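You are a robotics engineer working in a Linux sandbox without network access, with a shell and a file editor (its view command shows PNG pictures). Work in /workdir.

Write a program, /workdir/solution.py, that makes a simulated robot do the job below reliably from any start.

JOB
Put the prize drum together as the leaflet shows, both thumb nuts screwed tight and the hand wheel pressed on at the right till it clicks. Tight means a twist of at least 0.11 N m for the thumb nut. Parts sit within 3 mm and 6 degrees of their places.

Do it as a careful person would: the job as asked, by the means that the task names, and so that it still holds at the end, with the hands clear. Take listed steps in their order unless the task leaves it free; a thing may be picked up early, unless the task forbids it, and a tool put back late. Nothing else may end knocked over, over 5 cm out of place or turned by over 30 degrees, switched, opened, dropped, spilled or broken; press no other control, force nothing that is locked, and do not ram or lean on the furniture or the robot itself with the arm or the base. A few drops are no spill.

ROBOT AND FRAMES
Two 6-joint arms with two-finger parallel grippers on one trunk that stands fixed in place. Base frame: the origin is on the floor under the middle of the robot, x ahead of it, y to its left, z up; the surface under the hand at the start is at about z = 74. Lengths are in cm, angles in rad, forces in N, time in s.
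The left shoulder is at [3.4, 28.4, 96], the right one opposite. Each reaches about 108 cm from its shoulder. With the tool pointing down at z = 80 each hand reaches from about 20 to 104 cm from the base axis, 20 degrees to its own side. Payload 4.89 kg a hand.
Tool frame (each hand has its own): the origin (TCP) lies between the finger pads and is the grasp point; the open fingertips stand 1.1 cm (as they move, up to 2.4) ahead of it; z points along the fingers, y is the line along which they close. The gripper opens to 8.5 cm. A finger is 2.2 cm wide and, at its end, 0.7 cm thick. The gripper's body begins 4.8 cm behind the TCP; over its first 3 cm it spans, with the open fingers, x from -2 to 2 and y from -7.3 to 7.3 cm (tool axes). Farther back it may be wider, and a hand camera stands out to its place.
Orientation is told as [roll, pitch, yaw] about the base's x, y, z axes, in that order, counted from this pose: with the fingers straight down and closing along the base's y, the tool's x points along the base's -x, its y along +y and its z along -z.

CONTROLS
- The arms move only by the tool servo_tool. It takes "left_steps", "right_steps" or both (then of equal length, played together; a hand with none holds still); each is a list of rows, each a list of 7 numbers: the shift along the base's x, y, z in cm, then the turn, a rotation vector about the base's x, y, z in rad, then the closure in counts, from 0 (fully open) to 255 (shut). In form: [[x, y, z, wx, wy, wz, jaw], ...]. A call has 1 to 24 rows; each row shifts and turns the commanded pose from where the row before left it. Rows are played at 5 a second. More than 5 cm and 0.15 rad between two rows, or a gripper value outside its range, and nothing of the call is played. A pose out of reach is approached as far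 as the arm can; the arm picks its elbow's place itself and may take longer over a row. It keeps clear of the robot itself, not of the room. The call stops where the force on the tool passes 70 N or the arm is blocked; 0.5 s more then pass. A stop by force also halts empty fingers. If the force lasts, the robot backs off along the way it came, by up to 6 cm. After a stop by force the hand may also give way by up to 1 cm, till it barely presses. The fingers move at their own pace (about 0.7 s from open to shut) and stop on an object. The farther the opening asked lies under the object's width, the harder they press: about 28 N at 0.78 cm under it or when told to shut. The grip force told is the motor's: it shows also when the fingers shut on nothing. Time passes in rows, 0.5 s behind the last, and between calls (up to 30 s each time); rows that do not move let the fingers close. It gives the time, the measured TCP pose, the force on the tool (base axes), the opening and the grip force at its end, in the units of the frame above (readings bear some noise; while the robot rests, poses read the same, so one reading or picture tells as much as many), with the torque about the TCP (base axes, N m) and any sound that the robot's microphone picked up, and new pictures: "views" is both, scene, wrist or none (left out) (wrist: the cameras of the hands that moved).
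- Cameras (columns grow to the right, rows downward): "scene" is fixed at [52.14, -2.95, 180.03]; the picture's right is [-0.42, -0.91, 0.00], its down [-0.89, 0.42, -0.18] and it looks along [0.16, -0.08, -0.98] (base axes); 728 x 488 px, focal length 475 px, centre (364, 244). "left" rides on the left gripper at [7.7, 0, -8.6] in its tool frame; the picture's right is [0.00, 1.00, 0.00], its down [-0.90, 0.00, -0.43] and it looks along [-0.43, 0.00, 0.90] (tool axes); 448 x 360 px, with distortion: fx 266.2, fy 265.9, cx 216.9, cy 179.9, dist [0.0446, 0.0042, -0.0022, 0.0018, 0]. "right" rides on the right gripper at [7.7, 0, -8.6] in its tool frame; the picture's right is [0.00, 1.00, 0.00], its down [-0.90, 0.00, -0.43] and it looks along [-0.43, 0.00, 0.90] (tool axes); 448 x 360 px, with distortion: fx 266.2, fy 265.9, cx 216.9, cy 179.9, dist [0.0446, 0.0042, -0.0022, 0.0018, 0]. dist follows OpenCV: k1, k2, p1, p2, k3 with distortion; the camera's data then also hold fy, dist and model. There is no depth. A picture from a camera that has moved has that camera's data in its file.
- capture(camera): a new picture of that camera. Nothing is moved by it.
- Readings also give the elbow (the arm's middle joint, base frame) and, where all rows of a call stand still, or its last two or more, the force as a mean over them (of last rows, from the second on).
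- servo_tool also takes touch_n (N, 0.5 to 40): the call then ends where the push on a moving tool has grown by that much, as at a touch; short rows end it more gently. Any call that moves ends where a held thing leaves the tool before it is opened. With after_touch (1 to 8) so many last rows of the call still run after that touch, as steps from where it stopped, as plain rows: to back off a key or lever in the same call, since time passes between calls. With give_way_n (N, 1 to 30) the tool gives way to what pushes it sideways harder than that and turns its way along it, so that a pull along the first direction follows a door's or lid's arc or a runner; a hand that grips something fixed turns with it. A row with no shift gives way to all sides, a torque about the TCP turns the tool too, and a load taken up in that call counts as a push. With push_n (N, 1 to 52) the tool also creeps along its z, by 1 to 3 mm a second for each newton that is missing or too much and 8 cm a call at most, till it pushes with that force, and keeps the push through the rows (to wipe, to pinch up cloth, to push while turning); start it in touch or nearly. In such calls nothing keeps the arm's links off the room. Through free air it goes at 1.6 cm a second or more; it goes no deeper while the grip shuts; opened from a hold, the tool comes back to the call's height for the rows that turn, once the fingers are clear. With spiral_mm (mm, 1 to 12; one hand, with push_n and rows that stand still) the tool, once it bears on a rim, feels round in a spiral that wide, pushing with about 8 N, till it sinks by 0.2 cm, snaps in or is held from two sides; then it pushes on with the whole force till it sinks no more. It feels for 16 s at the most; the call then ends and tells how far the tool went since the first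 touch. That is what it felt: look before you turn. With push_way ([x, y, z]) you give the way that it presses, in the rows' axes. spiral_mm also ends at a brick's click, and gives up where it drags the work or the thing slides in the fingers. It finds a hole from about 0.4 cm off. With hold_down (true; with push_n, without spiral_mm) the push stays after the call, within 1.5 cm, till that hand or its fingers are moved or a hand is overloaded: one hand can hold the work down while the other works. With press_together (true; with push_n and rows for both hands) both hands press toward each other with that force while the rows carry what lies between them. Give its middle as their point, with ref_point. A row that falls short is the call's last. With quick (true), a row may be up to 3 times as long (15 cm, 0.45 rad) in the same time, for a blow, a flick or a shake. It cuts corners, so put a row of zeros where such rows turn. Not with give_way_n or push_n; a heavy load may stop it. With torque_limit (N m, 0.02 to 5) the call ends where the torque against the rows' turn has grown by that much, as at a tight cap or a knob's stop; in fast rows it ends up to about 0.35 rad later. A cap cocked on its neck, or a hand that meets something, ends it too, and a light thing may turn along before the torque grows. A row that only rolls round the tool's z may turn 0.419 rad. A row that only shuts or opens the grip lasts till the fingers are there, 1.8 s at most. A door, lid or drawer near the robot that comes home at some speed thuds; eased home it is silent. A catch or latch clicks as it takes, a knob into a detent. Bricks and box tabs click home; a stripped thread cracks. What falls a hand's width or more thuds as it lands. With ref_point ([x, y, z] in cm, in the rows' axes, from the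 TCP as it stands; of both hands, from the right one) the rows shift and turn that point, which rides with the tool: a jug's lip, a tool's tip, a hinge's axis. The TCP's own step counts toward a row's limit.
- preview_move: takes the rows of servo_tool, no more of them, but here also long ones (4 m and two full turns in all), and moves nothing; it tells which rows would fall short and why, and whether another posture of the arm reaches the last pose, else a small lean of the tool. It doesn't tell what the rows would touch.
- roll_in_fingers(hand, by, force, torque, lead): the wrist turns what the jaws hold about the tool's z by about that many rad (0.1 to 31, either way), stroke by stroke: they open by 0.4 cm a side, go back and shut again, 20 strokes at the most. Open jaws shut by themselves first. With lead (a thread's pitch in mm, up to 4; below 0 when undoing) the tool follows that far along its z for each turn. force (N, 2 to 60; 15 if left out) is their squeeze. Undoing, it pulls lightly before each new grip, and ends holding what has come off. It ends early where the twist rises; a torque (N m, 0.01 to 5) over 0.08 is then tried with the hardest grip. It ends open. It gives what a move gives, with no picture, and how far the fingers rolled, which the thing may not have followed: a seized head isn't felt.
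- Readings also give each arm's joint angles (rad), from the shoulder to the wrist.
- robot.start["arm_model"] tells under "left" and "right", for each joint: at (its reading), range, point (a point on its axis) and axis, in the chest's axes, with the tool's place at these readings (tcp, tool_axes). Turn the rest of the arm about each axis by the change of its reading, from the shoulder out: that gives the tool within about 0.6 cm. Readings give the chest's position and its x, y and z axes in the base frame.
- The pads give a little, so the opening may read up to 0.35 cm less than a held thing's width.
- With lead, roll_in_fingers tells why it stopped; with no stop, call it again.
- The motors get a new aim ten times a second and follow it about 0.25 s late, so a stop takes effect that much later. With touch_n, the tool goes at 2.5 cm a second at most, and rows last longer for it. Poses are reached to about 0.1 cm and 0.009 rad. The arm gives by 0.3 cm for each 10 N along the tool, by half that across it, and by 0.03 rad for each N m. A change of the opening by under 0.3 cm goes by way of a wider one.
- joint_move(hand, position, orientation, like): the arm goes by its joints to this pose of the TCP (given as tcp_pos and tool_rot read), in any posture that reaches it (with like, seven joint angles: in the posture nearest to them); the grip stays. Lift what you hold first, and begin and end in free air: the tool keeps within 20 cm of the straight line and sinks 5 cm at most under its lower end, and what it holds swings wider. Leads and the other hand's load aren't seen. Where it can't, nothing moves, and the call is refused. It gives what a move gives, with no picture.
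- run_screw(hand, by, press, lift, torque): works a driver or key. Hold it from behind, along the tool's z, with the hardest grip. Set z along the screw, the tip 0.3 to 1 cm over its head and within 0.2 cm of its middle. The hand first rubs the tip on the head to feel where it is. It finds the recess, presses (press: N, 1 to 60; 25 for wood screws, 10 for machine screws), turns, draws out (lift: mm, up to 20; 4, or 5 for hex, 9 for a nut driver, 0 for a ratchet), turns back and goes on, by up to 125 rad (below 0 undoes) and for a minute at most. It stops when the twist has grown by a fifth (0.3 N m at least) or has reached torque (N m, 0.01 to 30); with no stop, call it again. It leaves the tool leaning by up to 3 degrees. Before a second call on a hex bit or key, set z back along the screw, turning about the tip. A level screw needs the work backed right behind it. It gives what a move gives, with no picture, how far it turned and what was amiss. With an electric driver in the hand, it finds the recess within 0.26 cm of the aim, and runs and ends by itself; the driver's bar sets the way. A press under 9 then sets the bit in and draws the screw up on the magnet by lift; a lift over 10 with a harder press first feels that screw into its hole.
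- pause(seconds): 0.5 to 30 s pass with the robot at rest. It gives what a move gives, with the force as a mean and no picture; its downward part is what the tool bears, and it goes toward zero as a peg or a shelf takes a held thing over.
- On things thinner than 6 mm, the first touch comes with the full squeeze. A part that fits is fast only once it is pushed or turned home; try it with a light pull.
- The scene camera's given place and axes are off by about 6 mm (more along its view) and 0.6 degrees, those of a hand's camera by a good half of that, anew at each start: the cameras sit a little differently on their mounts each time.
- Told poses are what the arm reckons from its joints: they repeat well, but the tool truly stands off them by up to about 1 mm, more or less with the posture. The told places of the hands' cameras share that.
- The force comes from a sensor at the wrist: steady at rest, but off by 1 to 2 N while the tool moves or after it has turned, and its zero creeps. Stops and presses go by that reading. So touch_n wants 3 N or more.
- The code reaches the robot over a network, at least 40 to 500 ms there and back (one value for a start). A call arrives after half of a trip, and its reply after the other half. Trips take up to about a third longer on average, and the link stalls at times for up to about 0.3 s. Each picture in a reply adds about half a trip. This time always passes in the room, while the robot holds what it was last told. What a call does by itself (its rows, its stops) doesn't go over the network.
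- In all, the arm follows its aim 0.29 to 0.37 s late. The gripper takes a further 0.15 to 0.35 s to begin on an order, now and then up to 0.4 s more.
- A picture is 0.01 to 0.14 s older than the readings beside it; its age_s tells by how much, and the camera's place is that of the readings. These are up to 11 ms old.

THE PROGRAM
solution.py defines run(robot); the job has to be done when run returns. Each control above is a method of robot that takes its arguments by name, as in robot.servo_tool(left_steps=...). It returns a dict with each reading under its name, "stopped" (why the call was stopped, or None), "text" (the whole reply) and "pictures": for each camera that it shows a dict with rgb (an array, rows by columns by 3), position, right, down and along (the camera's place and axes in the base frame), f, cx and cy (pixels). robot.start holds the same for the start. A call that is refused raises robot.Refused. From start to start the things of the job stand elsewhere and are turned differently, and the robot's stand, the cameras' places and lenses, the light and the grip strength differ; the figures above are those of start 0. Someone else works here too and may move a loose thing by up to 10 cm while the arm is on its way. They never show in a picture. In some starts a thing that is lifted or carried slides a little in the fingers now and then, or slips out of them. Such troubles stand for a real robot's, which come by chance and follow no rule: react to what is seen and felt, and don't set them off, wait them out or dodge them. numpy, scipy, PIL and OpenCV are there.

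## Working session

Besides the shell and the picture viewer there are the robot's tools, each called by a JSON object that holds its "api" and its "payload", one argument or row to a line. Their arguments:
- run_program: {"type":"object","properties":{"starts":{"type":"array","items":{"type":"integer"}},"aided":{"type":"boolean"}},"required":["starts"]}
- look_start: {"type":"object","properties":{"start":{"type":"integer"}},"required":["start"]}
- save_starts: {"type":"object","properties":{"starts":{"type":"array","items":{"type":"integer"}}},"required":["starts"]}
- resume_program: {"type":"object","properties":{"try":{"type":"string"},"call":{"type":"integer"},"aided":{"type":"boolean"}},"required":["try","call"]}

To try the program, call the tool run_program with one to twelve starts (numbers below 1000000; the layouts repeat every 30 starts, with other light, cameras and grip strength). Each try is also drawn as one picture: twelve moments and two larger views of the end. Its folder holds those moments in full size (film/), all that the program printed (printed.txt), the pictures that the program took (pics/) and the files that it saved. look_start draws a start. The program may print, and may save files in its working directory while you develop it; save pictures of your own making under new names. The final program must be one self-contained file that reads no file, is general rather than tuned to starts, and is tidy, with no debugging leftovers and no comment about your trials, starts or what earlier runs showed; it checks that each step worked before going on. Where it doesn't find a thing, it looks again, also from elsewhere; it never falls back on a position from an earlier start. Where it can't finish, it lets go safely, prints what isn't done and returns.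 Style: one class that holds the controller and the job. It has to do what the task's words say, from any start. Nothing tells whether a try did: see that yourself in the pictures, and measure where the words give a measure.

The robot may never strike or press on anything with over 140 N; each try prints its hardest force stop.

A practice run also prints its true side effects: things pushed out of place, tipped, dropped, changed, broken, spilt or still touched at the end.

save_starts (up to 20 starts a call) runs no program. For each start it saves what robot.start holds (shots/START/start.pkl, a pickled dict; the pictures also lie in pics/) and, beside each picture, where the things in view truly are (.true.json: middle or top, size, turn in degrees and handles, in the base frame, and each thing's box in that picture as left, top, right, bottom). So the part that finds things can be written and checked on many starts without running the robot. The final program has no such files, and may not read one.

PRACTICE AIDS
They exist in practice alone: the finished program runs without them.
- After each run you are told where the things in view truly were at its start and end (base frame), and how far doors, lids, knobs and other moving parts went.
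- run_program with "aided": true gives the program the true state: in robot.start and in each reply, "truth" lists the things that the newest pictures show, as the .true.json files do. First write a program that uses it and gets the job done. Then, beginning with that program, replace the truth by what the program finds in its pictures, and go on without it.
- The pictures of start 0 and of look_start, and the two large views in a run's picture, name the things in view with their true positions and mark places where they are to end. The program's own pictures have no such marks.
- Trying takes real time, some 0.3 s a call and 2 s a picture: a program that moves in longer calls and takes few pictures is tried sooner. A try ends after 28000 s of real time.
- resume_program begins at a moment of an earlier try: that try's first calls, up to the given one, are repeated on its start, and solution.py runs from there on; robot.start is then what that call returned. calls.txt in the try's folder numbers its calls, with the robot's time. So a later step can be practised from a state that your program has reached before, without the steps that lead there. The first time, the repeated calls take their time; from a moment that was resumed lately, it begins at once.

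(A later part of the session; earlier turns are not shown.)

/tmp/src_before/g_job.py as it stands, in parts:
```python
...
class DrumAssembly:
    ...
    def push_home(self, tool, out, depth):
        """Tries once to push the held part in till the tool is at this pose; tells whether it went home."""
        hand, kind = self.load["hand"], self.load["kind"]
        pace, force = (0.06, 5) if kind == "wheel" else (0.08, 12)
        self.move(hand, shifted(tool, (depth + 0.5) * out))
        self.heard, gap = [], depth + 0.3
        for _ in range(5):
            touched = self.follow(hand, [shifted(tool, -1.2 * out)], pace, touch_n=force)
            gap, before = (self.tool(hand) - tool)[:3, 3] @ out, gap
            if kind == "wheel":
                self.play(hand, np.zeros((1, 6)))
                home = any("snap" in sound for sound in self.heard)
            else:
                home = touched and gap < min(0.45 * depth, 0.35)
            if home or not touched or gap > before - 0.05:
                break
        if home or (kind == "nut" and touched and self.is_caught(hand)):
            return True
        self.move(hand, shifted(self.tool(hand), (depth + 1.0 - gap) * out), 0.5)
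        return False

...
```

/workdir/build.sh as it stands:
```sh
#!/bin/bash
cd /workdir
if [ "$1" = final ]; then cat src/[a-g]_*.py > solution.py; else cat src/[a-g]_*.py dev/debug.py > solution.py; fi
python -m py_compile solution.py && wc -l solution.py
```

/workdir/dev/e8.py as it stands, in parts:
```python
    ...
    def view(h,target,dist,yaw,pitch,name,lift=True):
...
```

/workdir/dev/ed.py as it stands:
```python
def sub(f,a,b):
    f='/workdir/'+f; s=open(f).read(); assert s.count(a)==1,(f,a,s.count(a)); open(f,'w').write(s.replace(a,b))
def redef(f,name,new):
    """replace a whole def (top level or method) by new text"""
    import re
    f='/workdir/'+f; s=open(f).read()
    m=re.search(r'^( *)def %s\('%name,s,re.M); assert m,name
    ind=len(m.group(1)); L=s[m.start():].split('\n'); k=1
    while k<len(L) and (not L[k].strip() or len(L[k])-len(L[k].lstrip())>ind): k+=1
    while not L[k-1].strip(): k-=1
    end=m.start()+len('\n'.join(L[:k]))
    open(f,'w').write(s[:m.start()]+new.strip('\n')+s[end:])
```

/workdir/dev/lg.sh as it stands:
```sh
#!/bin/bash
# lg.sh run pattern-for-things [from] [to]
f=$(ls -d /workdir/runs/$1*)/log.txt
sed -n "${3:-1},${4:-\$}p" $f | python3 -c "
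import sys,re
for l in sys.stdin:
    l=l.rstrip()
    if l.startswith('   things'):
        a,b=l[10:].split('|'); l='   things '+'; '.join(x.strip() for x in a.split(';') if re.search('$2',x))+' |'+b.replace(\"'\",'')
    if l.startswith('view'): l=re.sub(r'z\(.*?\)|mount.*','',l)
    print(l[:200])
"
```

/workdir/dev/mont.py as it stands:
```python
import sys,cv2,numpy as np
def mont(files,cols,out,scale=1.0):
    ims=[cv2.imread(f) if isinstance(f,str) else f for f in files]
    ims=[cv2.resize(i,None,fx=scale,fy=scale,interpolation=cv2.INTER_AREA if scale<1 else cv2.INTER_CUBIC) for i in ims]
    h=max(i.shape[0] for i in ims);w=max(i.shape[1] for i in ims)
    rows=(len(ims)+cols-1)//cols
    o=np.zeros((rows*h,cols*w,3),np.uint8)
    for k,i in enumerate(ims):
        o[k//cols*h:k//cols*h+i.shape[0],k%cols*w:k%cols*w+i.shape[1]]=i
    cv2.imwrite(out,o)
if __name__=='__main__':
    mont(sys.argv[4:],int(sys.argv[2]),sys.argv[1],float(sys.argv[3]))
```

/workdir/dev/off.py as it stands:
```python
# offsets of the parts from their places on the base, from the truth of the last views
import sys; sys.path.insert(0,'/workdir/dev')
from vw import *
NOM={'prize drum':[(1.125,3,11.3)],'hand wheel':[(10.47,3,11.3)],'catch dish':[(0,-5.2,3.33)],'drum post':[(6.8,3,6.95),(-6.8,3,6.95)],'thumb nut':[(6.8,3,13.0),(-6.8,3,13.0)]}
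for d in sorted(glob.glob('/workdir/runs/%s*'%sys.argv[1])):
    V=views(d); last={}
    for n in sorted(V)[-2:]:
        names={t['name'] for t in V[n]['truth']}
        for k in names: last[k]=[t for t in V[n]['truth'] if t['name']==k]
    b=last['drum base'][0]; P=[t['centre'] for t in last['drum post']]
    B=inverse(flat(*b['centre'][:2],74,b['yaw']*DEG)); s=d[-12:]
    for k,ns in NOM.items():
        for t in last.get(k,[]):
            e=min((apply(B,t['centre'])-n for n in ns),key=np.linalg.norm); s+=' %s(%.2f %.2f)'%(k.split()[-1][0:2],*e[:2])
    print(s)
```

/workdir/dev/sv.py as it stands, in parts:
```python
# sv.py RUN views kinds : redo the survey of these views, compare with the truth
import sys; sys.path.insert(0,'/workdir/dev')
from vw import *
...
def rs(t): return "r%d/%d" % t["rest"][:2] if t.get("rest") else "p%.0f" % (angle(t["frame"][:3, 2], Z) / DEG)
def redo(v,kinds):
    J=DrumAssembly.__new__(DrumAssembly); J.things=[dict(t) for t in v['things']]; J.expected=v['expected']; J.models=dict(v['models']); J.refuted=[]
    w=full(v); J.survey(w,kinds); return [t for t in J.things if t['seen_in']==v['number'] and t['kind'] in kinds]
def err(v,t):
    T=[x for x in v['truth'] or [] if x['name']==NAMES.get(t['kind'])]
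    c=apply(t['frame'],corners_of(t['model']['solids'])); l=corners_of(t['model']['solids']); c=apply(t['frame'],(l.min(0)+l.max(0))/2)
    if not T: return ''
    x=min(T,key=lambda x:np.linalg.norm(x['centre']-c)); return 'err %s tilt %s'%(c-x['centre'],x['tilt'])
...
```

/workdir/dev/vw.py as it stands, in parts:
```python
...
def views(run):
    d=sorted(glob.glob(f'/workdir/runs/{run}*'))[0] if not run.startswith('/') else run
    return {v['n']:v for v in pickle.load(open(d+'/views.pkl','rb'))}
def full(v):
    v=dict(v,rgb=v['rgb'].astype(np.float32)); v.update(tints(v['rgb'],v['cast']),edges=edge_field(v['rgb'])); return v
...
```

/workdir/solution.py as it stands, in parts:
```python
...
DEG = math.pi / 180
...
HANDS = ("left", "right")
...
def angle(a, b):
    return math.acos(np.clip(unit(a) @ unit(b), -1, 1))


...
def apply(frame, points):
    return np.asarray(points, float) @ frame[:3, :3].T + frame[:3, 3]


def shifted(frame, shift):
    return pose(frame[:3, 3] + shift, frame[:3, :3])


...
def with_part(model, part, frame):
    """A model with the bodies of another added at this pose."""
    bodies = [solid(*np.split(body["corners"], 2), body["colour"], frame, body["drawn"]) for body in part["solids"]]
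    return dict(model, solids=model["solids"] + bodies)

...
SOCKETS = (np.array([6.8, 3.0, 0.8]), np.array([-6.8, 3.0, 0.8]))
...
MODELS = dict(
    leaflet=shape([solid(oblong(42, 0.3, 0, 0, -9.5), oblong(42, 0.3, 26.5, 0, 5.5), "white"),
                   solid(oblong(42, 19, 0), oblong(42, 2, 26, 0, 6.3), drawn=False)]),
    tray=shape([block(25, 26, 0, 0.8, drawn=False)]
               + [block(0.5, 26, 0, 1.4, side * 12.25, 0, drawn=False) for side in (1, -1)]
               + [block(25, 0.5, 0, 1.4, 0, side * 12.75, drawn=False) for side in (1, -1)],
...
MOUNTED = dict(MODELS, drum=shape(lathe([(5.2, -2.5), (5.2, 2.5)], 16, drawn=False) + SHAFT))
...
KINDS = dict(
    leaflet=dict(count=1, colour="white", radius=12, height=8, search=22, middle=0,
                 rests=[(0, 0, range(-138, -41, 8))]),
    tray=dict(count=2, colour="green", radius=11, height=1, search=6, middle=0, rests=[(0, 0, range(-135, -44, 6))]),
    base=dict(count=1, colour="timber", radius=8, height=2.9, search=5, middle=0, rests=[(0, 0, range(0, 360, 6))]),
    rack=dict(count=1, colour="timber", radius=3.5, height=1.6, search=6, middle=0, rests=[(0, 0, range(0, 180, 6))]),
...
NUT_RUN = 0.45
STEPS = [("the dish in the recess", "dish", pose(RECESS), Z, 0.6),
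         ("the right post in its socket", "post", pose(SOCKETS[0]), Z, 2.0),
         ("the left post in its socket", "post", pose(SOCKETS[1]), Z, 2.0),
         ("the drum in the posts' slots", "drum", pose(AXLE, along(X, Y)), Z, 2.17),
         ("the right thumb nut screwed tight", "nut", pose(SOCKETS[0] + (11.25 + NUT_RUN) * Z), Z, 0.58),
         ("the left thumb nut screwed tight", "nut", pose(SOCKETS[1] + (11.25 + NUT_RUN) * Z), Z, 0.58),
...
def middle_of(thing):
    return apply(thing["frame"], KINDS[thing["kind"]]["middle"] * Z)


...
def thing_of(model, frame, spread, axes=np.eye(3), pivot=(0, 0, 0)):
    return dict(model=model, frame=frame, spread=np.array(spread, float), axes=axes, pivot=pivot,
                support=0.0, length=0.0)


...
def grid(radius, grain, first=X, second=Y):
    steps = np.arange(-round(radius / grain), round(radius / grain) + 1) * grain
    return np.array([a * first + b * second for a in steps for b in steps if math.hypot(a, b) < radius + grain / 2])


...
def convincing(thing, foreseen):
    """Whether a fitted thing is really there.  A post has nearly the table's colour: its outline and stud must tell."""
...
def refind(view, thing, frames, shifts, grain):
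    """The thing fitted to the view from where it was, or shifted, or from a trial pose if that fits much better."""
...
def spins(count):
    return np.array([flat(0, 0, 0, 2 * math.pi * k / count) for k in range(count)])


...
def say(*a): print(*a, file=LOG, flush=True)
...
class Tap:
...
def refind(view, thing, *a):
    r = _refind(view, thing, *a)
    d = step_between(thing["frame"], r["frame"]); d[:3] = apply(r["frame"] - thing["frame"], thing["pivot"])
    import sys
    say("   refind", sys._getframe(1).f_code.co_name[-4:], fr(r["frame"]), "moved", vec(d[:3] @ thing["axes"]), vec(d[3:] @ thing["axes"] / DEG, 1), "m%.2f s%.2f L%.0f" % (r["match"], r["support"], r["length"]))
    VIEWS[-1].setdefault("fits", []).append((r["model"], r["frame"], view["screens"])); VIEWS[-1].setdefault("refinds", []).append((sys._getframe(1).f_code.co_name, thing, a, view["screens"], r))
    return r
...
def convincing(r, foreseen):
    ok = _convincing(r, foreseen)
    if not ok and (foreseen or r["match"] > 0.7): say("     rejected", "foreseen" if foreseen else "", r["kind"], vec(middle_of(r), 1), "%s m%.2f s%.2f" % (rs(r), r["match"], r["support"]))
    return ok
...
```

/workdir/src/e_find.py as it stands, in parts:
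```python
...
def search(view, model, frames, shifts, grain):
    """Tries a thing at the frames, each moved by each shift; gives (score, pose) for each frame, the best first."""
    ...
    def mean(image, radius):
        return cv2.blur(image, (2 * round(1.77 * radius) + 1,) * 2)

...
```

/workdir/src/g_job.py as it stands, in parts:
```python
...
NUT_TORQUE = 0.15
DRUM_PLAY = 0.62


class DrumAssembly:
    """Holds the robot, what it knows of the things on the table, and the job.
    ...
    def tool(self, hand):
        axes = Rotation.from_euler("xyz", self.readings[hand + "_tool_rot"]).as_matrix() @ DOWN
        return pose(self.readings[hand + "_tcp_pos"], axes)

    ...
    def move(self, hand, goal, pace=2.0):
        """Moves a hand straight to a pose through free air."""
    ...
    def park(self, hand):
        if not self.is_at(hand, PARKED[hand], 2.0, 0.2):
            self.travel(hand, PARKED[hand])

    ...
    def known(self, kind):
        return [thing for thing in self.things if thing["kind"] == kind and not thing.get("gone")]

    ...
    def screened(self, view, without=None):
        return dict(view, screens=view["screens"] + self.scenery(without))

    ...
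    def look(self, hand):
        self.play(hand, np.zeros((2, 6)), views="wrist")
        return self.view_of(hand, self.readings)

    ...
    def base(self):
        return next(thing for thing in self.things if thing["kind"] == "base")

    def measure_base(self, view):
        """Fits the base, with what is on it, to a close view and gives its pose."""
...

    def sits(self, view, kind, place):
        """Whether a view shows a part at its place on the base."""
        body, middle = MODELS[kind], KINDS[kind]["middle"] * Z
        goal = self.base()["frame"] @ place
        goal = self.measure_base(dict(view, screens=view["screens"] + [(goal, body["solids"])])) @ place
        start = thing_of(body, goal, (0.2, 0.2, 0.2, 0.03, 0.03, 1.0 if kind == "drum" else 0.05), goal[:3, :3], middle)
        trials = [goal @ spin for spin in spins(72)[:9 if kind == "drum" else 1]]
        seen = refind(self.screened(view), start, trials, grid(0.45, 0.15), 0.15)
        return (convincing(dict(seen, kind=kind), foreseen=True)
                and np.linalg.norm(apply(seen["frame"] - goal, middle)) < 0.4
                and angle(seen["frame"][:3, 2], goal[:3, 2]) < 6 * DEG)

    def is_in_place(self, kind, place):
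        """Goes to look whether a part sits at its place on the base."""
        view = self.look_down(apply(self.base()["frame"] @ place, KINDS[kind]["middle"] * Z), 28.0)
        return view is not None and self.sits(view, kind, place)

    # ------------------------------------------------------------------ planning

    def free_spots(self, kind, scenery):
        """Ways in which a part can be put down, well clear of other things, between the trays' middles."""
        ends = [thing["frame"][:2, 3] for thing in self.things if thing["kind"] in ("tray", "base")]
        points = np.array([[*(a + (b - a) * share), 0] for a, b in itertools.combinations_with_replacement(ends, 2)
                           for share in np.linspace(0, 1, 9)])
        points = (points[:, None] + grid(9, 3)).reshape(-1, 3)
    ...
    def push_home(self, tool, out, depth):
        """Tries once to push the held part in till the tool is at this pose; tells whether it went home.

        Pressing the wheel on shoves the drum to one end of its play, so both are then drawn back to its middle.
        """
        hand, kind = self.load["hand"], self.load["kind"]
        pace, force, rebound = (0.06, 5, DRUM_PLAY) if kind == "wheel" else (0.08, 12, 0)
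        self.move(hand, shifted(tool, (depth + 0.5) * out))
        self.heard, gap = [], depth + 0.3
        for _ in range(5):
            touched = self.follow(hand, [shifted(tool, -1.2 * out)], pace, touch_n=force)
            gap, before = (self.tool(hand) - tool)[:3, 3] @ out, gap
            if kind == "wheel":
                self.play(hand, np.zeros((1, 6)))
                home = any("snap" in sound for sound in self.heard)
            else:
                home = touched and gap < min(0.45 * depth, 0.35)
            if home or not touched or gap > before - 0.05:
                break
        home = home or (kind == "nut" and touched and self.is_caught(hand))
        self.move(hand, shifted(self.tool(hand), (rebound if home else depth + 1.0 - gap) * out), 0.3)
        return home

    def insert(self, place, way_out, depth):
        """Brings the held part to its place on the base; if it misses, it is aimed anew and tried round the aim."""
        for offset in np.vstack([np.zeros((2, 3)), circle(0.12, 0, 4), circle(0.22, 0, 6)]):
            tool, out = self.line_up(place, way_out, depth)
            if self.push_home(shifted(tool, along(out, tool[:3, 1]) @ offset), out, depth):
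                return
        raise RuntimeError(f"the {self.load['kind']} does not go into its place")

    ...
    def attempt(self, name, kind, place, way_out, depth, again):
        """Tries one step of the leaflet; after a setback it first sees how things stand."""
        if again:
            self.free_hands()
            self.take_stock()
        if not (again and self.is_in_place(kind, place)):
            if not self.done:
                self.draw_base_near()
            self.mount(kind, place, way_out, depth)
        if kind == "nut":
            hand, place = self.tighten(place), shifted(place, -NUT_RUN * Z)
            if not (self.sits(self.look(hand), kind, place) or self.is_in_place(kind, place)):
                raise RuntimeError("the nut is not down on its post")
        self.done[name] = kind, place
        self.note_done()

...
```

```bash
cd /workdir; python dev/off.py 032_ 2>&1 | cut -c1-60; n=$(grep -n "=== mount drum" runs/032_start178/log.txt | head -1 | cut -d: -f1); dev/lg.sh 032_start178 'drum' $n | head -60
```

```text
032_start168 dr(-0.11 0.04) wh(-0.03 0.08) di(0.04 -0.02) po
032_start170 dr(-0.20 -0.03) wh(-0.11 -0.01) di(0.02 -0.06) 
032_start171 dr(-0.16 -0.12) wh(-0.11 -0.13) di(-0.04 0.01) 
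032_start172 dr(-0.02 0.02) wh(0.04 -0.09) di(0.03 0.01) po(
032_start173 dr(-0.02 -0.10) wh(-0.02 -0.18) di(-0.05 -0.02)
032_start174 dr(-0.17 0.11) wh(-0.17 0.21) di(0.04 0.01) po(
032_start175 dr(0.02 -0.08) wh(0.08 -0.02) di(-0.01 -0.00) p
032_start176 dr(0.03 -0.09) wh(0.03 -0.00) di(0.04 -0.02) po
032_start177 dr(0.11 -0.03) wh(0.11 -0.13) di(-0.09 -0.08) p
032_start178 dr(0.25 -0.04) wh(-10.85 -35.07) di(-0.01 0.01)
032_start179 dr(-0.08 0.00) wh(-0.09 0.02) di(0.05 -0.02) po
032_start180 dr(-0.31 -0.01) wh(-0.27 -0.02) di(0.04 -0.02) 
=== mount drum c116 t316 cpu 86
  plan drum 0.8 right 5.0 (67.23 -31.20 83.00)z(0.00 -0.00 -1.00)y179
view 17 right c125 t337 (67.22 -31.19 90.08)y179 
   things drum(67.2 -31.1 79.6) r90/0 y-1 m1.13 s0.83 | missing []
  plan drum 0.2 right 5.0 (67.23 -31.13 83.03)z(0.00 -0.00 -1.00)y179
    c130 r 5 (67.28 -31.14 82.96) F(0.2 0.1 0.1) w 6.64
view 18 right c141 t371 (62.19 3.14 92.44)y-115
   refind load (62.04 3.14 88.99)z(0.91 -0.42 0.00)y65 moved (0.05 -0.03 0.01) (0.3 -0.2 0.2) m0.69 s0.73 L621
   refind base (59.69 -1.58 73.95)z(-0.00 0.00 1.00)y-25 moved (-0.06 0.14 -0.05) (-0.1 -0.1 -0.2) m1.02 s0.86 L545
    c145 r 12 (61.09 1.06 89.77) F(-0.2 0.8 5.4) w 5.0
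    c146 r 12 (61.09 1.14 89.33) F(-0.1 -0.4 2.5) w 5.04 stopped in row 15 (right hand): touch
    c147 r 12 (61.05 1.14 89.09) F(-0.7 0.3 3.9) w 5.08 stopped in row 15 (right hand): touch
    c148 r 12 (61.16 1.19 88.89) F(-0.3 -0.5 2.4) w 5.0 stopped in row 14 (right hand): touch
  push drum True (61.07 1.12 88.70)z(0.00 -0.00 -1.00)y-115 err (0.09 0.07 0.19)
view 19 right c152 t401 (60.85 1.32 95.80)y-115 
   refind base (59.68 -1.61 73.99)z(-0.00 0.00 1.00)y-25 moved (-0.01 -0.02 -0.01) (-0.0 -0.1 0.1) m0.95 s0.77 L459
   refind sits (60.95 1.15 85.58)z(0.91 -0.42 -0.02)y65 moved (0.04 0.28 0.01) (1.4 0.4 0.1) m0.64 s0.53 L482
     rejected foreseen drum (61.0 1.1 85.6) p91 m0.64 s0.53
  sits drum False
view 20 right c157 t411 (63.60 -0.42 102.92)y150 
   refind base (59.66 -1.71 73.97)z(-0.00 0.00 1.00)y-25 moved (-0.02 -0.10 -0.03) (-0.0 -0.1 0.1) m0.91 s0.80 L355
   refind sits (61.11 0.94 85.88)z(0.90 -0.42 0.08)y65 moved (0.02 0.61 0.21) (-4.5 -0.1 1.2) m1.29 s0.80 L359
  sits drum False
!! mount c157 the drum does not sit in its place
view 21 scene c162 t422
   things drum(63.2 0.9 81.6) p86 y65 m0.97 s0.65 | missing []
view 22 right c167 t444 (65.89 -31.21 101.63)y-180 
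   things  | missing []
view 23 right c172 t454 (55.78 -2.57 101.10)y-165 
     rejected foreseen drum (63.9 1.4 81.6) r90/0 m0.50 s0.49
   things  | missing []
view 24 left c182 t489 (62.05 26.57 101.48)y180 
   things  | missing []
view 25 left c187 t499 (63.74 1.95 102.67)y-165 
   refind base (59.81 -1.69 73.85)z(-0.02 0.01 1.00)y-25 moved (0.03 0.05 -0.04) (0.2 -0.1 0.2) m0.91 s0.68 L376
   refind sits (61.11 1.02 85.88)z(0.90 -0.42 0.06)y65 moved (-0.01 0.73 0.28) (-2.3 0.0 1.6) m1.27 s0.69 L365
  sits drum False
=== mount drum c187 t499 cpu 120
  plan drum 2.8 left 5.0 (64.08 3.18 84.01)z(-0.26 -0.66 -0.70)y-119
view 26 left c192 t509 (65.91 7.77 88.99)y-118 
     rejected foreseen drum (60.5 -1.6 81.7) p89 m0.49 s0.35
   things  | missing [drum]
!! approach c192 the drum is not where it was
view 27 scene c197 t538
   things drum(63.2 0.9 81.6) p86 y65 m0.97 s0.65 | missing []
view 28 right c202 t561 (65.94 -31.19 101.55)y180 
     rejected foreseen wheel (46.1 -31.1 76.0) r57/0 m0.69 s0.31
   things  | missing []
view 29 right c207 t571 (55.82 -2.57 101.17)y-165 
     rejected foreseen drum (64.2 1.6 81.5) p92 m0.51 s0.56
   things  | missing []
view 30 left c217 t604 (62.18 26.53 101.59)y180 
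   things  | missing []
view 31 left c222 t614 (63.87 1.91 102.78)y-165 
   refind base (59.83 -1.62 73.86)z(-0.02 0.01 1.00)y-25 moved (-0.01 0.10 -0.03) (0.1 -0.1 0.3) m0.88 s0.69 L377
   refind sits (61.21 1.01 85.89)z(0.90 -0.42 0.08)y65 moved (-0.04 0.73 0.41) (-3.5 -0.1 1.5) m1.31 s0.74 L359
  sits drum False
=== mount drum c222 t614 cpu 168
view 32 left c227 t622 (64.82 2.51 109.19)y-135 
     rejected foreseen drum (60.9 1.5 81.5) p83 m0.64 s0.41
```

```bash
cd /workdir && python dev/vw.py 032_start178 18,19,20,26 1.4; grep -h "push drum" runs/03[12]_*/log.txt runs/029_*/log.txt | sed 's/.*push drum//; s/(.*err//' | tr '\n' ' '; for s in 170 171 172 173; do awk '/=== mount drum/{p=1} /=== mount nut/{p=0} p' runs/032_start$s/log.txt | grep " 12 " | cut -c1-70; done
```

```text
18 in hand [ 0.07 -1.04  3.44] tilt 90 foot [84.1, 93.8]
 True  (0.07 0.00 0.01)  True  (0.06 -0.00 0.05)  True  (0.12 0.00 0.04)  True  (-0.01 0.11 0.03)  True  (0.10 -0.04 0.05)  True  (0.05 0.06 0.05)  True  (0.00 -0.00 0.05)  True  (0.11 0.00 0.04)  True  (0.08 -0.03 0.04)  True  (0.04 -0.04 0.10)  True  (0.07 0.04 0.08)  True  (0.08 0.02 0.05)  True  (0.09 0.02 0.04)  True  (0.04 0.02 0.06)  True  (0.07 -0.01 -0.01)  True  (0.06 0.00 0.07)  True  (0.04 0.01 -0.00)  True  (0.08 0.06 0.02)  True  (0.04 0.06 0.07)  True  (0.03 -0.00 0.02)  True  (0.10 -0.02 0.06)  True  (0.09 0.07 0.19)  True  (-0.00 -0.01 0.05)  True  (0.05 0.06 0.07)  True  (-0.02 -0.00 0.05)  True  (0.02 0.04 0.03)  True  (0.04 0.11 0.06)  True  (0.10 0.05 0.04)  True  (0.02 0.01 0.04)  True  (0.06 -0.02 0.06)  True  (0.01 -0.04 0.03)  True  (0.06 0.01 0.03)  True  (0.10 0.06 0.08)  True  (-0.01 -0.03 0.07)  True  (0.08 0.10 0.02)     c150 r 12 (69.57 -6.52 89.46) F(0.0 -0.2 -1.1) w 5.0 
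    c151 r 12 (69.61 -6.52 88.78) F(-0.3 -0.2 0.9) w 5.0 stopped in ro
    c192 r 12 (58.36 -17.25 89.41) F(-0.1 -1.2 -0.9) w 5.0 
    c193 r 12 (58.39 -17.23 88.69) F(-0.3 0.4 0.7) w 5.0 stopped in ro
    c148 r 12 (56.49 -3.39 89.45) F(0.3 -0.1 -1.4) w 4.99 
    c149 r 12 (56.59 -3.35 88.73) F(-0.5 0.2 1.1) w 4.99 stopped in ro
    c181 r 12 (85.03 -17.63 89.43) F(0.0 0.2 -0.7) w 5.0 
    c182 r 12 (85.03 -17.64 88.70) F(0.0 -0.1 0.8) w 5.0 stopped in ro
```

View /workdir/v/m.png

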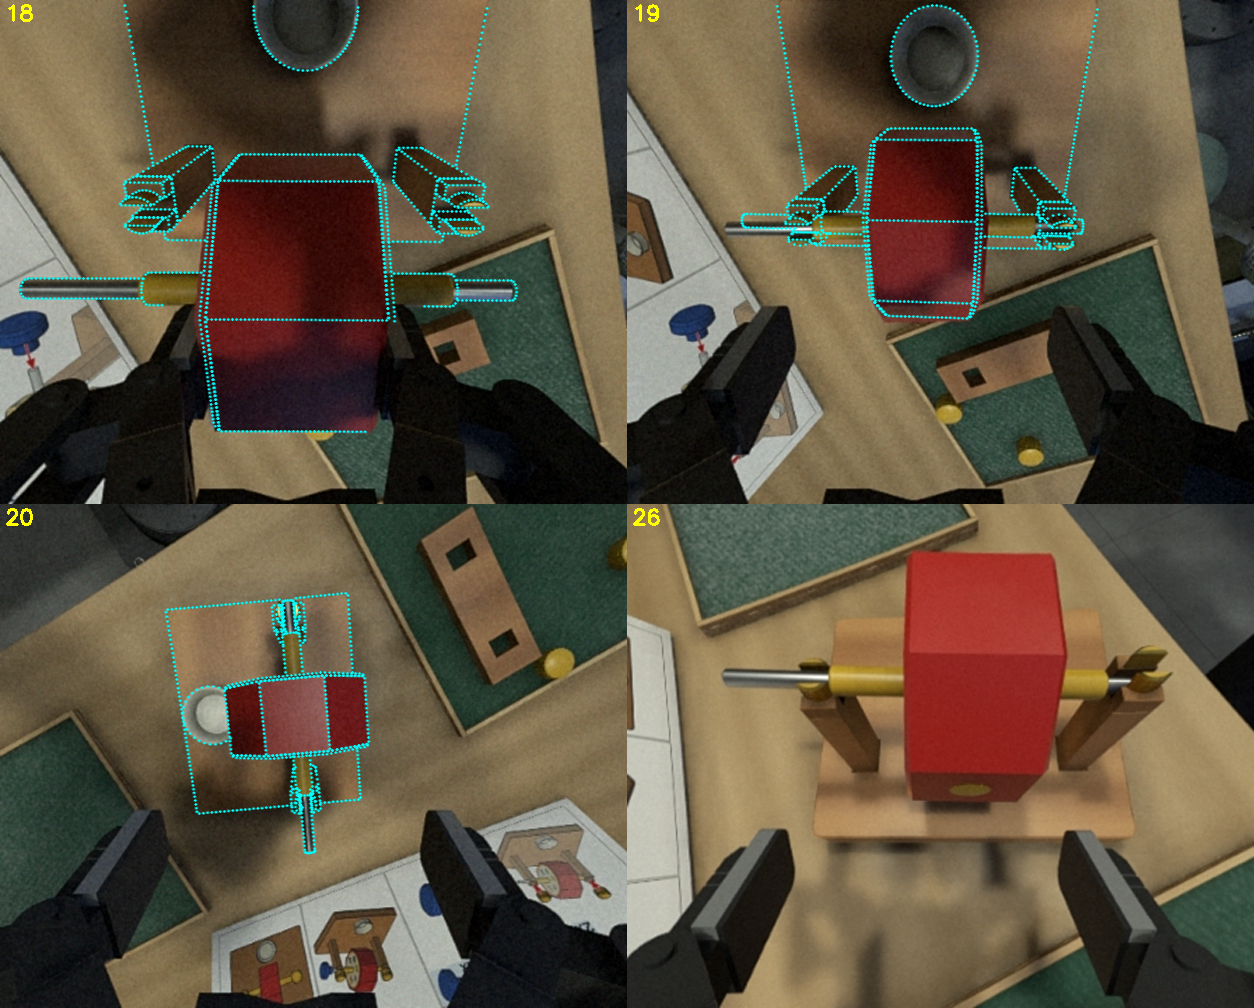

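```bash
cd /workdir && python - <<'EOF'
import glob,re,collections
S=collections.defaultdict(list)
for f in sorted(glob.glob('runs/0[123]*/log.txt')):
    if f[5:8]<'018': continue
    zs=[]; L=open(f).read().split('\n')
    for i,l in enumerate(L):
        m=re.match(r'\s+c\d+ [lr] 12 \((\S+) (\S+) (\S+)\) F\((\S+) (\S+) (\S+)\)(.*)',l)
        if m: zs.append((float(m[3]),'touch' in m[7],float(m[6]))); continue
        m=re.match(r'\s+push (\w+) (\w+) \((\S+) (\S+) (\S+)\)',l)
        if m:
            if m[1]!='wheel':
                sit=next((x for x in L[i:i+12] if x.startswith('  sits')),'').split()[-1:]
                S[m[1]].append((f[5:17],m[2],[round(z-float(m[5]),2) for z,t,_ in zs if t],[F for z,t,F in zs if not t],sit))
            zs=[]
        elif l.startswith('view'): zs=[]
for k,v in S.items():
    one=[x for x in v if len(x[2])==1 and x[1]=='True']
    g=[x[2][0] for x in one]
    print(k,len(v),'single',len(one),'gap %.2f..%.2f'%(min(g),max(g)),'maxF',max(F for x in one for F in x[3]+[0]))
    for x in v:
        if x not in one: print('   ',*x)
EOF
```

```text
dish 83 single 82 gap -0.10..0.18 maxF 0
    025_start126 False [0.3, 0.32] [] ['True']
post 189 single 146 gap -0.58..0.12 maxF 3.4
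    018_start72/ True [1.87, -0.11] [1.0] ['True']
    018_start75/ True [2.03, 0.02] [0.9] ['True']
    018_start77/ True [1.8, 0.04] [4.1] ['True']
    022_start111 True [1.95, 0.01] [1.5] ['True']
    022_start113 False [1.94, 1.94] [] ['True']
    022_start114 False [1.76, 1.72] [] []
    022_start114 False [1.78, 1.76] [] []
    022_start114 False [1.82, 1.78] [] []
    022_start114 False [1.9, 1.89] [] ['True']
    025_start122 False [1.99, 1.98] [] ['True']
    025_start123 True [2.0, -0.01] [1.7] ['True']
    025_start126 False [1.48, 1.48] [] []
    025_start126 False [1.46, 1.46] [] []
    025_start126 False [1.47, 1.47] [] []
    025_start126 False [1.51, 1.51] [] []
    025_start126 False [1.48, 1.48] [] []
    025_start126 False [1.47, 1.47] [] []
    025_start126 False [1.61, 1.6] [] []
    025_start126 False [1.48, 1.48] [] []
    025_start126 False [1.44, 1.44] [] []
    025_start126 False [1.47, 1.47] [] []
    025_start126 False [1.45, 1.45] [] []
    025_start126 False [1.22] [9.6, 13.7] []
    026_start138 False [1.95, 1.95] [] ['True']
    026_start140 False [2.97] [] []
    026_start140 False [2.46] [] []
    026_start140 False [] [22.1, 22.1] []
    026_start140 False [1.74, 1.74] [] ['True']
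    027_start141 False [2.08, 2.08] [] []
    027_start141 False [2.06, 2.06] [] []
    027_start141 False [2.09, 2.08] [] ['True']
    027_start142 False [1.94, 1.94] [] ['True']
    027_start142 False [1.85, 1.84] [] ['True']
    029_start151 False [1.98, 1.96] [] ['True']
    031_start152 True [1.66, -0.13] [4.2] ['True']
    031_start163 False [1.85, 1.85] [] ['True']
    031_start165 True [1.96, -0.01] [0.5] ['True']
    032_start170 True [1.82, 0.04] [2.8] ['True']
    032_start175 True [1.76, -0.02] [2.6] ['True']
    032_start176 True [1.85, -0.04] [-0.5] ['True']
    032_start176 False [2.02, 2.02] [] ['True']
    032_start178 True [1.79, 0.01] [3.2] ['True']
    032_start180 True [2.02, 0.04] [-0.4] ['True']
drum 75 single 74 gap -0.25..0.31 maxF 0
    032_start178 True [0.63, 0.39, 0.19] [5.4] ['False']
nut 155 single 143 gap -0.14..0.24 maxF 0
    026_start135 False [0.65, 0.66] [] []
    026_start135 False [0.64, 0.64] [] []
    026_start135 False [0.59, 0.6] [] []
    026_start135 False [0.62, 0.61] [] []
    026_start135 False [0.65, 0.65] [] []
    026_start135 False [0.71, 0.71] [] []
    026_start135 False [0.7, 0.7] [] []
    026_start135 False [0.71, 0.71] [] []
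    026_start135 False [0.74, 0.73] [] []
    026_start135 False [0.74, 0.73] [] []
    026_start135 False [0.72, 0.73] [] []
    026_start135 False [0.62, 0.62] [] []
```

```bash
cd /workdir && python - <<'EOF'
import glob,re,numpy as np
R=[]
for f in sorted(glob.glob('runs/0[23]*/log.txt')):
    if f[5:8]<'022': continue
    L=open(f).read().split('\n')
    for i,l in enumerate(L):
        if l.startswith('  sits drum True'):
            m=re.search(r'moved \((.*?)\) \((.*?)\) m(\S+) s(\S+)',L[i-1]); a=np.array((m[1]+' '+m[2]+' '+m[3]+' '+m[4]).split(),float); R.append(a)
        if l.startswith('  sits drum False') and 'push drum True' in ''.join(L[i-8:i]): print(f[5:17],L[i-2][-70:],L[i-1][-60:])
R=np.array(R); np.set_printoptions(precision=2,suppress=True)
print(len(R)); print(R.mean(0)); print(R.std(0)); print(R.min(0)); print(R.max(0))
e=np.abs(R[:,1])+np.abs(np.radians(R[:,3]))*6.8; print(np.sort(e)[-8:])
EOF
```

```text
032_start178  -0.42 -0.02)y65 moved (0.04 0.28 0.01) (1.4 0.4 0.1) m0.64 s0.53 L482      rejected foreseen drum (61.0 1.1 85.6) p91 m0.64 s0.53
66
[-0.01  0.03 -0.01  0.03  0.02 12.58  1.2   0.74]
[ 0.04  0.04  0.05  0.24  0.14 11.45  0.05  0.07]
[-0.09 -0.08 -0.15 -1.4  -0.4  -2.4   1.09  0.55]
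[ 0.08  0.09  0.09  0.4   0.4  35.2   1.31  0.9 ]
[0.08 0.09 0.09 0.09 0.09 0.1  0.11 0.25]
```

```bash
cd /workdir && python - <<'EOF'
import sys,re; sys.path.insert(0,'/workdir/dev')
from ed import *
redef('src/g_job.py','sits','''
    def sits(self, view, kind, place):
        """Whether a view shows a part at its place on the base.

        The drum must be down in both slots.  One that is seen caught above them is noted as a loose part.
        """
        body, middle = MODELS[kind], KINDS[kind]["middle"] * Z
        goal = self.base()["frame"] @ place
        goal = self.measure_base(dict(view, screens=view["screens"] + [(goal, body["solids"])])) @ place
        trials, spin, marks = [goal], 0.05, [middle]
        if kind == "drum":
            trials = [shifted(goal @ facet, rise * Z) for facet in spins(72)[:9] for rise in (0, 0.7, 1.4)]
            spin, marks = 1.0, [socket[0] * Z for socket in SOCKETS]
        start = thing_of(body, goal, (0.2, 0.2, 0.2, 0.03, 0.03, spin), goal[:3, :3], middle)
        seen = dict(refind(self.screened(view), start, trials, grid(0.45, 0.15), 0.15), kind=kind)
        if not convincing(seen, foreseen=True):
            return False
        home = (np.linalg.norm(apply(seen["frame"] - goal, marks), axis=1).max() < 0.4
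                and angle(seen["frame"][:3, 2], goal[:3, 2]) < 6 * DEG)
        if kind == "drum" and not home:
            self.things = [thing for thing in self.things if thing["kind"] != kind]
            self.things.append(dict(seen, rest=None, close=True, seen_in=view["number"]))
        return home
''')
sub('src/g_job.py','''DRUM_PLAY = 0.62
''','''
# How each kind of part is pushed home: cm a row, the force that ends a push, how many pushes it may take, and how far
# it is then drawn back.  Pressing the wheel on shoves the drum to one end of its play; drawing back centres it again.
PUSHES = dict(dish=(0.08, 12, 5, 0), post=(0.08, 12, 5, 0), drum=(0.08, 9, 1, 0), nut=(0.08, 12, 5, 0),
              wheel=(0.06, 5, 5, 0.62))
''')
sub('src/g_job.py','''tells whether it went home.

        Pressing the wheel on shoves the drum to one end of its play, so both are then drawn back to its middle.
        """''','''tells whether it went home."""''')
sub('src/g_job.py','''        pace, force, rebound = (0.06, 5, DRUM_PLAY) if kind == "wheel" else (0.08, 12, 0)
''','''        pace, force, pushes, rebound = PUSHES[kind]
''')
sub('src/g_job.py','''        for _ in range(5):
            touched =''','''        for _ in range(pushes):
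            touched =''')
sub('src/g_job.py','''        if not (again and self.is_in_place(kind, place)):''','''        halfway = shifted(place, -NUT_RUN / 2 * Z) if kind == "nut" else place
        if not (again and self.is_in_place(kind, halfway)):''')
EOF
cat > /tmp/t.py <<'EOF'
import sys; sys.path.insert(0,'/workdir/dev')
from sv import *
def mk(v):
    J=DrumAssembly.__new__(DrumAssembly); J.things=[dict(t) for t in v['things']]; J.expected=v['expected']; J.models=dict(v['models']); J.refuted=[]; return J
V=views('032_start178')
for n in (19,20,25):
    v=V[n]; J=mk(v); J.things=[t for t in J.things if t['kind']!='drum']; r=J.sits(full(v),'drum',STEPS[3][2]); D=J.known('drum')
    print(n,r,['%s %s m%.2f s%.2f %s'%(middle_of(t).round(2),rs(t),t['match'],t['support'],err(v,t)) for t in D])
    if D:
        w=V[26]; w['things']=[t for t in w['things'] if t['kind']!='drum']+D
        print('   26:',['%s %s m%.2f s%.2f %s'%(middle_of(t).round(2),rs(t),t['match'],t['support'],err(w,t)) for t in redo(w,['drum'])])
for d in sorted(glob.glob('/workdir/runs/03[12]_*')):
    V=views(d)
    for n,v in V.items():
        if n>1 and V[n-1]['load'] and V[n-1]['load']['kind']=='drum' and not v['load'] and v['name']!='scene' and v['tool'][2,3]>93 and any(r[0]=='sits' for r in v.get('refinds',[])):
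            print(d[-3:],mk(v).sits(full(v),'drum',STEPS[3][2]),end='; ',flush=True)
EOF
python /tmp/t.py; ./build.sh; cat >> solution.py <<'EOF'


def run(robot):
    t = Tap(robot)
    try:
        pics = {}
        for c in ("scene", "left", "right"): pics.update(robot.capture(camera=c)["pictures"])
        t.start = dict(robot.start, pictures=pics)
        J = DrumAssembly(t)
        for h in HANDS: J.look(h)
        J.move("right", shifted(J.tool("right"), 10 * Z))
        model = MODELS["base"]
        for name, kind, place, *_ in STEPS[:3]:
            J.done[name] = kind, place; model = with_part(model, MOUNTED[kind], place); J.expected[kind] -= 1
        J.models["base"] = model
        J.attempt(*STEPS[3], again=True)
        for h in HANDS: J.park(h)
    except Exception as e: say(traceback.format_exc()); print("CRASH", repr(e)[:200])
    finally:
        say("end cpu %.0f" % time.process_time()); pickle.dump(VIEWS, open("views.pkl", "wb"))
EOF
```

```text
19 False ['[60.94  1.1  86.13] p89 m0.86 s0.55 err [-0.14  0.12  0.04] tilt 85']
   26: []
20 False ['[61.11  0.94 85.88] p85 m1.29 s0.80 err [ 0.03 -0.03 -0.13] tilt 85']
   26: ['[61.15  1.02 85.93] p85 m1.26 s0.77 err [ 0.06  0.05 -0.07] tilt 85']
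25 False ['[61.12  1.02 85.88] p86 m1.28 s0.70 err [ 0.04  0.04 -0.14] tilt 85']
   26: ['[61.15  1.02 85.93] p85 m1.26 s0.78 err [ 0.06  0.05 -0.07] tilt 85']
152 True; 158 True; 159 True; 160 True; 161 True; 162 True; 163 True; 164 True; 165 True; 166 True; 167 True; 169 True; 168 True; 170 True; 171 True; 172 True; 173 True; 174 True; 175 True; 176 True; 177 True; 178 False; 179 True; 180 True; 1694 solution.py
```

{"api": "resume_program", "payload": {
  "try": "032_start178",
  "call": 152,
  "aided": true
}}

```text
start 178: the program ran to its end; ended at 572 s after 73 calls; force stops 0; side effects: none; picture: runs/033_start178/film.png
truly, at the start (base frame, cm): drum base middle [59.6, -1.6, 75.4], turned -25.0 degrees; drum post middle [56.5, 20.7, 80.9], turned 2.0 degrees; drum post middle [65.5, 20.9, 80.9], turned 2.0 degrees; prize drum middle [67.2, -32.2, 79.6], turned 153.0 degrees; catch dish middle [50.7, 35.7, 75.9], turned 10.0 degrees; thumb nut middle [69.9, 24.5, 75.7], turned -53.0 degrees; thumb nut middle [64.1, 33.9, 75.7], turned -114.0 degrees; hand wheel middle [45.7, -30.5, 75.4], turned -15.0 degrees; drum post tray middle [58.9, 26.2, 75.2], turned -88.0 degrees; drum wheel tray middle [62.7, -31.5, 74.7], turned -91.0 degrees; prize drum leaflet middle [90.7, -1.1, 87.3], turned -97.0 degrees
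truly, at the end (base frame, cm): drum base middle [59.6, -1.6, 75.4], turned -25.0 degrees; drum post middle [67.1, -1.8, 80.9], turned -25.0 degrees; drum post middle [54.7, 4.0, 80.9], turned -25.0 degrees; prize drum middle [62.0, 0.6, 85.3], turned -115.0 degrees; catch dish middle [57.4, -6.4, 77.3], turned 13.0 degrees; thumb nut middle [69.9, 24.5, 75.7], turned -53.0 degrees; thumb nut middle [64.1, 33.9, 75.7], turned -114.0 degrees; hand wheel middle [45.7, -30.5, 75.4], turned -15.0 degrees; drum post tray middle [58.9, 26.2, 75.2], turned -88.0 degrees; drum wheel tray middle [62.7, -31.5, 74.7], turned -91.0 degrees
```

```bash
cd /workdir && dev/lg.sh 033_start178 drum | tail -22 | cut -c1-150; for s in 180 170 171 174 177; do awk '/=== mount wheel/{p=1} p' runs/032_start$s/log.txt | grep " c[0-9]* [rl] [45] \|push\|refind sits\|refind base" | cut -c1-130 | tail -8 | head -6; echo; done
```

```text
   things  | missing []
view 7 left c36 t496 (63.90 1.81 102.74)y-165 
   refind base (59.80 -1.67 73.86)z(-0.02 0.01 1.00)y-25 moved (-0.02 0.08 -0.03) (0.1 -0.0 0.4) m0.86 s0.69 L379
   refind sits (61.19 0.98 85.91)z(0.90 -0.42 0.08)y65 moved (-0.03 0.74 0.41) (-3.5 -0.1 1.5) m1.30 s0.75 L364
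  sits drum False
=== mount drum c36 t496 cpu 26
  plan drum 0.7 left 5.0 (60.90 1.02 89.30)z(0.09 -0.01 -1.00)y65
view 8 left c41 t508 (60.29 1.16 96.29)y65 
   things drum(61.1 0.9 86.0) p85 y65 m1.16 s0.71 | missing []
  plan drum 0.4 left 5.0 (60.82 0.99 89.38)z(0.09 -0.01 -1.00)y65
    c46 l 5 (60.88 1.09 89.36) F(0.1 0.6 0.5) w 6.6
view 9 left c58 t541 (60.09 -1.16 92.43)y65
   refind load (60.04 -1.23 89.00)z(0.91 -0.42 -0.00)y65 moved (-0.03 0.00 0.01) (-0.2 -0.0 -0.1) m1.13 s0.91 L690
   refind base (59.66 -1.71 73.97)z(-0.00 -0.00 1.00)y-25 moved (-0.14 -0.04 -0.03) (0.2 -0.0 -0.1) m0.98 s0.77 L635
    c60 l 9 (60.96 0.98 89.44) F(-0.3 1.1 -0.8) w 5.0
    c61 l 9 (60.96 0.94 88.78) F(0.2 -0.5 0.7) w 5.0 stopped in row 16 (left hand): touch
  push drum True (60.95 1.02 88.71)z(-0.00 0.01 -1.00)y65 err (0.01 -0.08 0.07)
view 10 left c65 t561 (60.93 0.96 95.75)y65 
   refind base (59.65 -1.73 73.97)z(-0.00 0.00 1.00)y-25 moved (-0.00 -0.03 -0.03) (-0.0 -0.1 0.1) m0.99 s0.79 L517
   refind sits (60.99 1.00 85.29)z(0.91 -0.42 0.00)y65 moved (0.04 0.01 0.07) (0.0 -0.1 29.8) m1.25 s0.78 L477
  sits drum True
end cpu 32
    c306 r 5 (82.04 -24.97 86.12) F(1.7 -1.8 0.8) w 4.13 stopped in row 23 (right hand): touch
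    c308 r 5 (81.38 -23.89 86.16) F(2.6 -4.3 3.6) w 4.13 heard: snap
    c309 r 5 (81.31 -23.84 86.17) F(2.6 -3.9 3.1) w 4.13 stopped in row 9 (right hand): touch
  push wheel True (81.58 -24.30 86.06)z(-0.15 0.22 -0.96)y-53 err (0.08 -0.08 0.10)
   refind base (72.55 -16.93 73.94)z(-0.00 -0.00 1.00)y-54 moved (0.12 -0.02 -0.06) (0.2 -0.0 -0.2) m1.17 s0.67 L370
   refind sits (80.19 -22.28 85.35)z(0.59 -0.81 -0.01)y36 moved (0.02 0.11 -0.19) (0.2 -0.2 -0.3) m1.25 s0.90 L183

   refind base (70.34 -9.29 73.97)z(0.00 -0.00 1.00)y20 moved (-0.24 0.03 -0.03) (0.1 0.1 -0.6) m0.90 s0.60 L303
    c295 l 5 (80.93 -1.71 86.10) F(2.2 0.7 0.8) w 4.12 stopped in row 23 (left hand): touch
    c297 l 5 (79.84 -2.10 86.16) F(3.2 1.3 2.9) w 4.12 heard: snap; stopped in row 24 (left hand): touch
  push wheel True (80.16 -2.08 86.06)z(-0.32 -0.57 -0.75)y4 err (0.28 0.19 0.10)
   refind base (70.26 -9.34 73.98)z(0.00 -0.00 1.00)y20 moved (-0.08 -0.05 -0.02) (0.1 0.1 0.3) m0.94 s0.65 L398
   refind sits (77.82 -3.30 85.34)z(0.94 0.35 -0.00)y111 moved (0.09 0.05 0.18) (0.2 0.4 -0.2) m1.37 s0.92 L221

   refind base (60.99 -15.81 73.95)z(-0.00 0.00 1.00)y118 moved (-0.03 0.04 -0.05) (-0.2 -0.0 -0.1) m0.95 s0.71 L347
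    c330 r 5 (52.52 -6.13 86.06) F(-1.3 1.6 1.7) w 4.12 
    c331 r 5 (53.16 -7.17 86.08) F(-1.6 2.3 2.2) w 4.12 heard: snap; stopped in row 24 (right hand): touch
  push wheel True (52.78 -6.70 86.01)z(0.33 -0.63 -0.70)y118 err (0.08 0.06 0.07)
   refind base (60.99 -15.79 73.95)z(-0.00 0.00 1.00)y118 moved (0.00 0.01 -0.05) (-0.1 -0.0 -0.1) m0.97 s0.76 L343
   refind sits (54.30 -9.41 85.39)z(-0.47 0.88 -0.03)y-152 moved (-0.05 0.09 -0.25) (1.7 0.2 -0.1) m1.36 s0.73 L227

   refind base (77.55 -10.92 74.06)z(-0.00 0.00 1.00)y152 moved (-0.06 -0.05 0.06) (-0.1 -0.2 -0.1) m1.04 s0.84 L348
    c360 r 5 (64.98 -7.82 86.03) F(-2.7 2.2 1.8) w 4.17 
    c361 r 5 (66.06 -8.39 86.10) F(-1.7 1.4 2.7) w 4.17 heard: snap; stopped in row 24 (right hand): touch
  push wheel True (65.61 -8.05 86.04)z(0.62 -0.33 -0.71)y152 err (-0.15 -0.03 0.05)
   refind base (77.55 -10.90 74.06)z(-0.00 0.00 1.00)y152 moved (0.00 0.02 0.06) (-0.0 -0.1 -0.0) m1.03 s0.78 L341
   refind sits (68.27 -9.50 85.47)z(-0.89 0.46 -0.02)y-118 moved (0.08 0.09 -0.16) (1.0 0.2 0.3) m1.33 s0.76 L229

   refind base (63.58 -11.44 73.92)z(-0.00 -0.00 1.00)y-152 moved (0.20 0.14 -0.08) (0.1 -0.2 0.1) m0.97 s0.59 L284
    c277 r 5 (53.88 -19.88 86.13) F(-1.2 -0.6 1.2) w 4.1 stopped in row 23 (right hand): touch
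    c279 r 5 (54.80 -19.28 86.16) F(-1.6 -1.0 0.6) w 4.1 heard: snap; stopped in row 23 (right hand): touch
  push wheel True (54.65 -19.51 86.03)z(0.44 0.22 -0.87)y-152 err (-0.41 -0.11 0.13)
   refind base (63.58 -11.50 73.90)z(-0.00 0.00 1.00)y-153 moved (0.00 -0.06 -0.10) (-0.0 -0.1 -0.2) m1.14 s0.54 L343
   refind sits (56.68 -18.41 85.28)z(-0.89 -0.46 0.00)y-63 moved (-0.04 0.10 0.29) (-0.2 -0.1 0.2) m1.37 s0.93 L224
```

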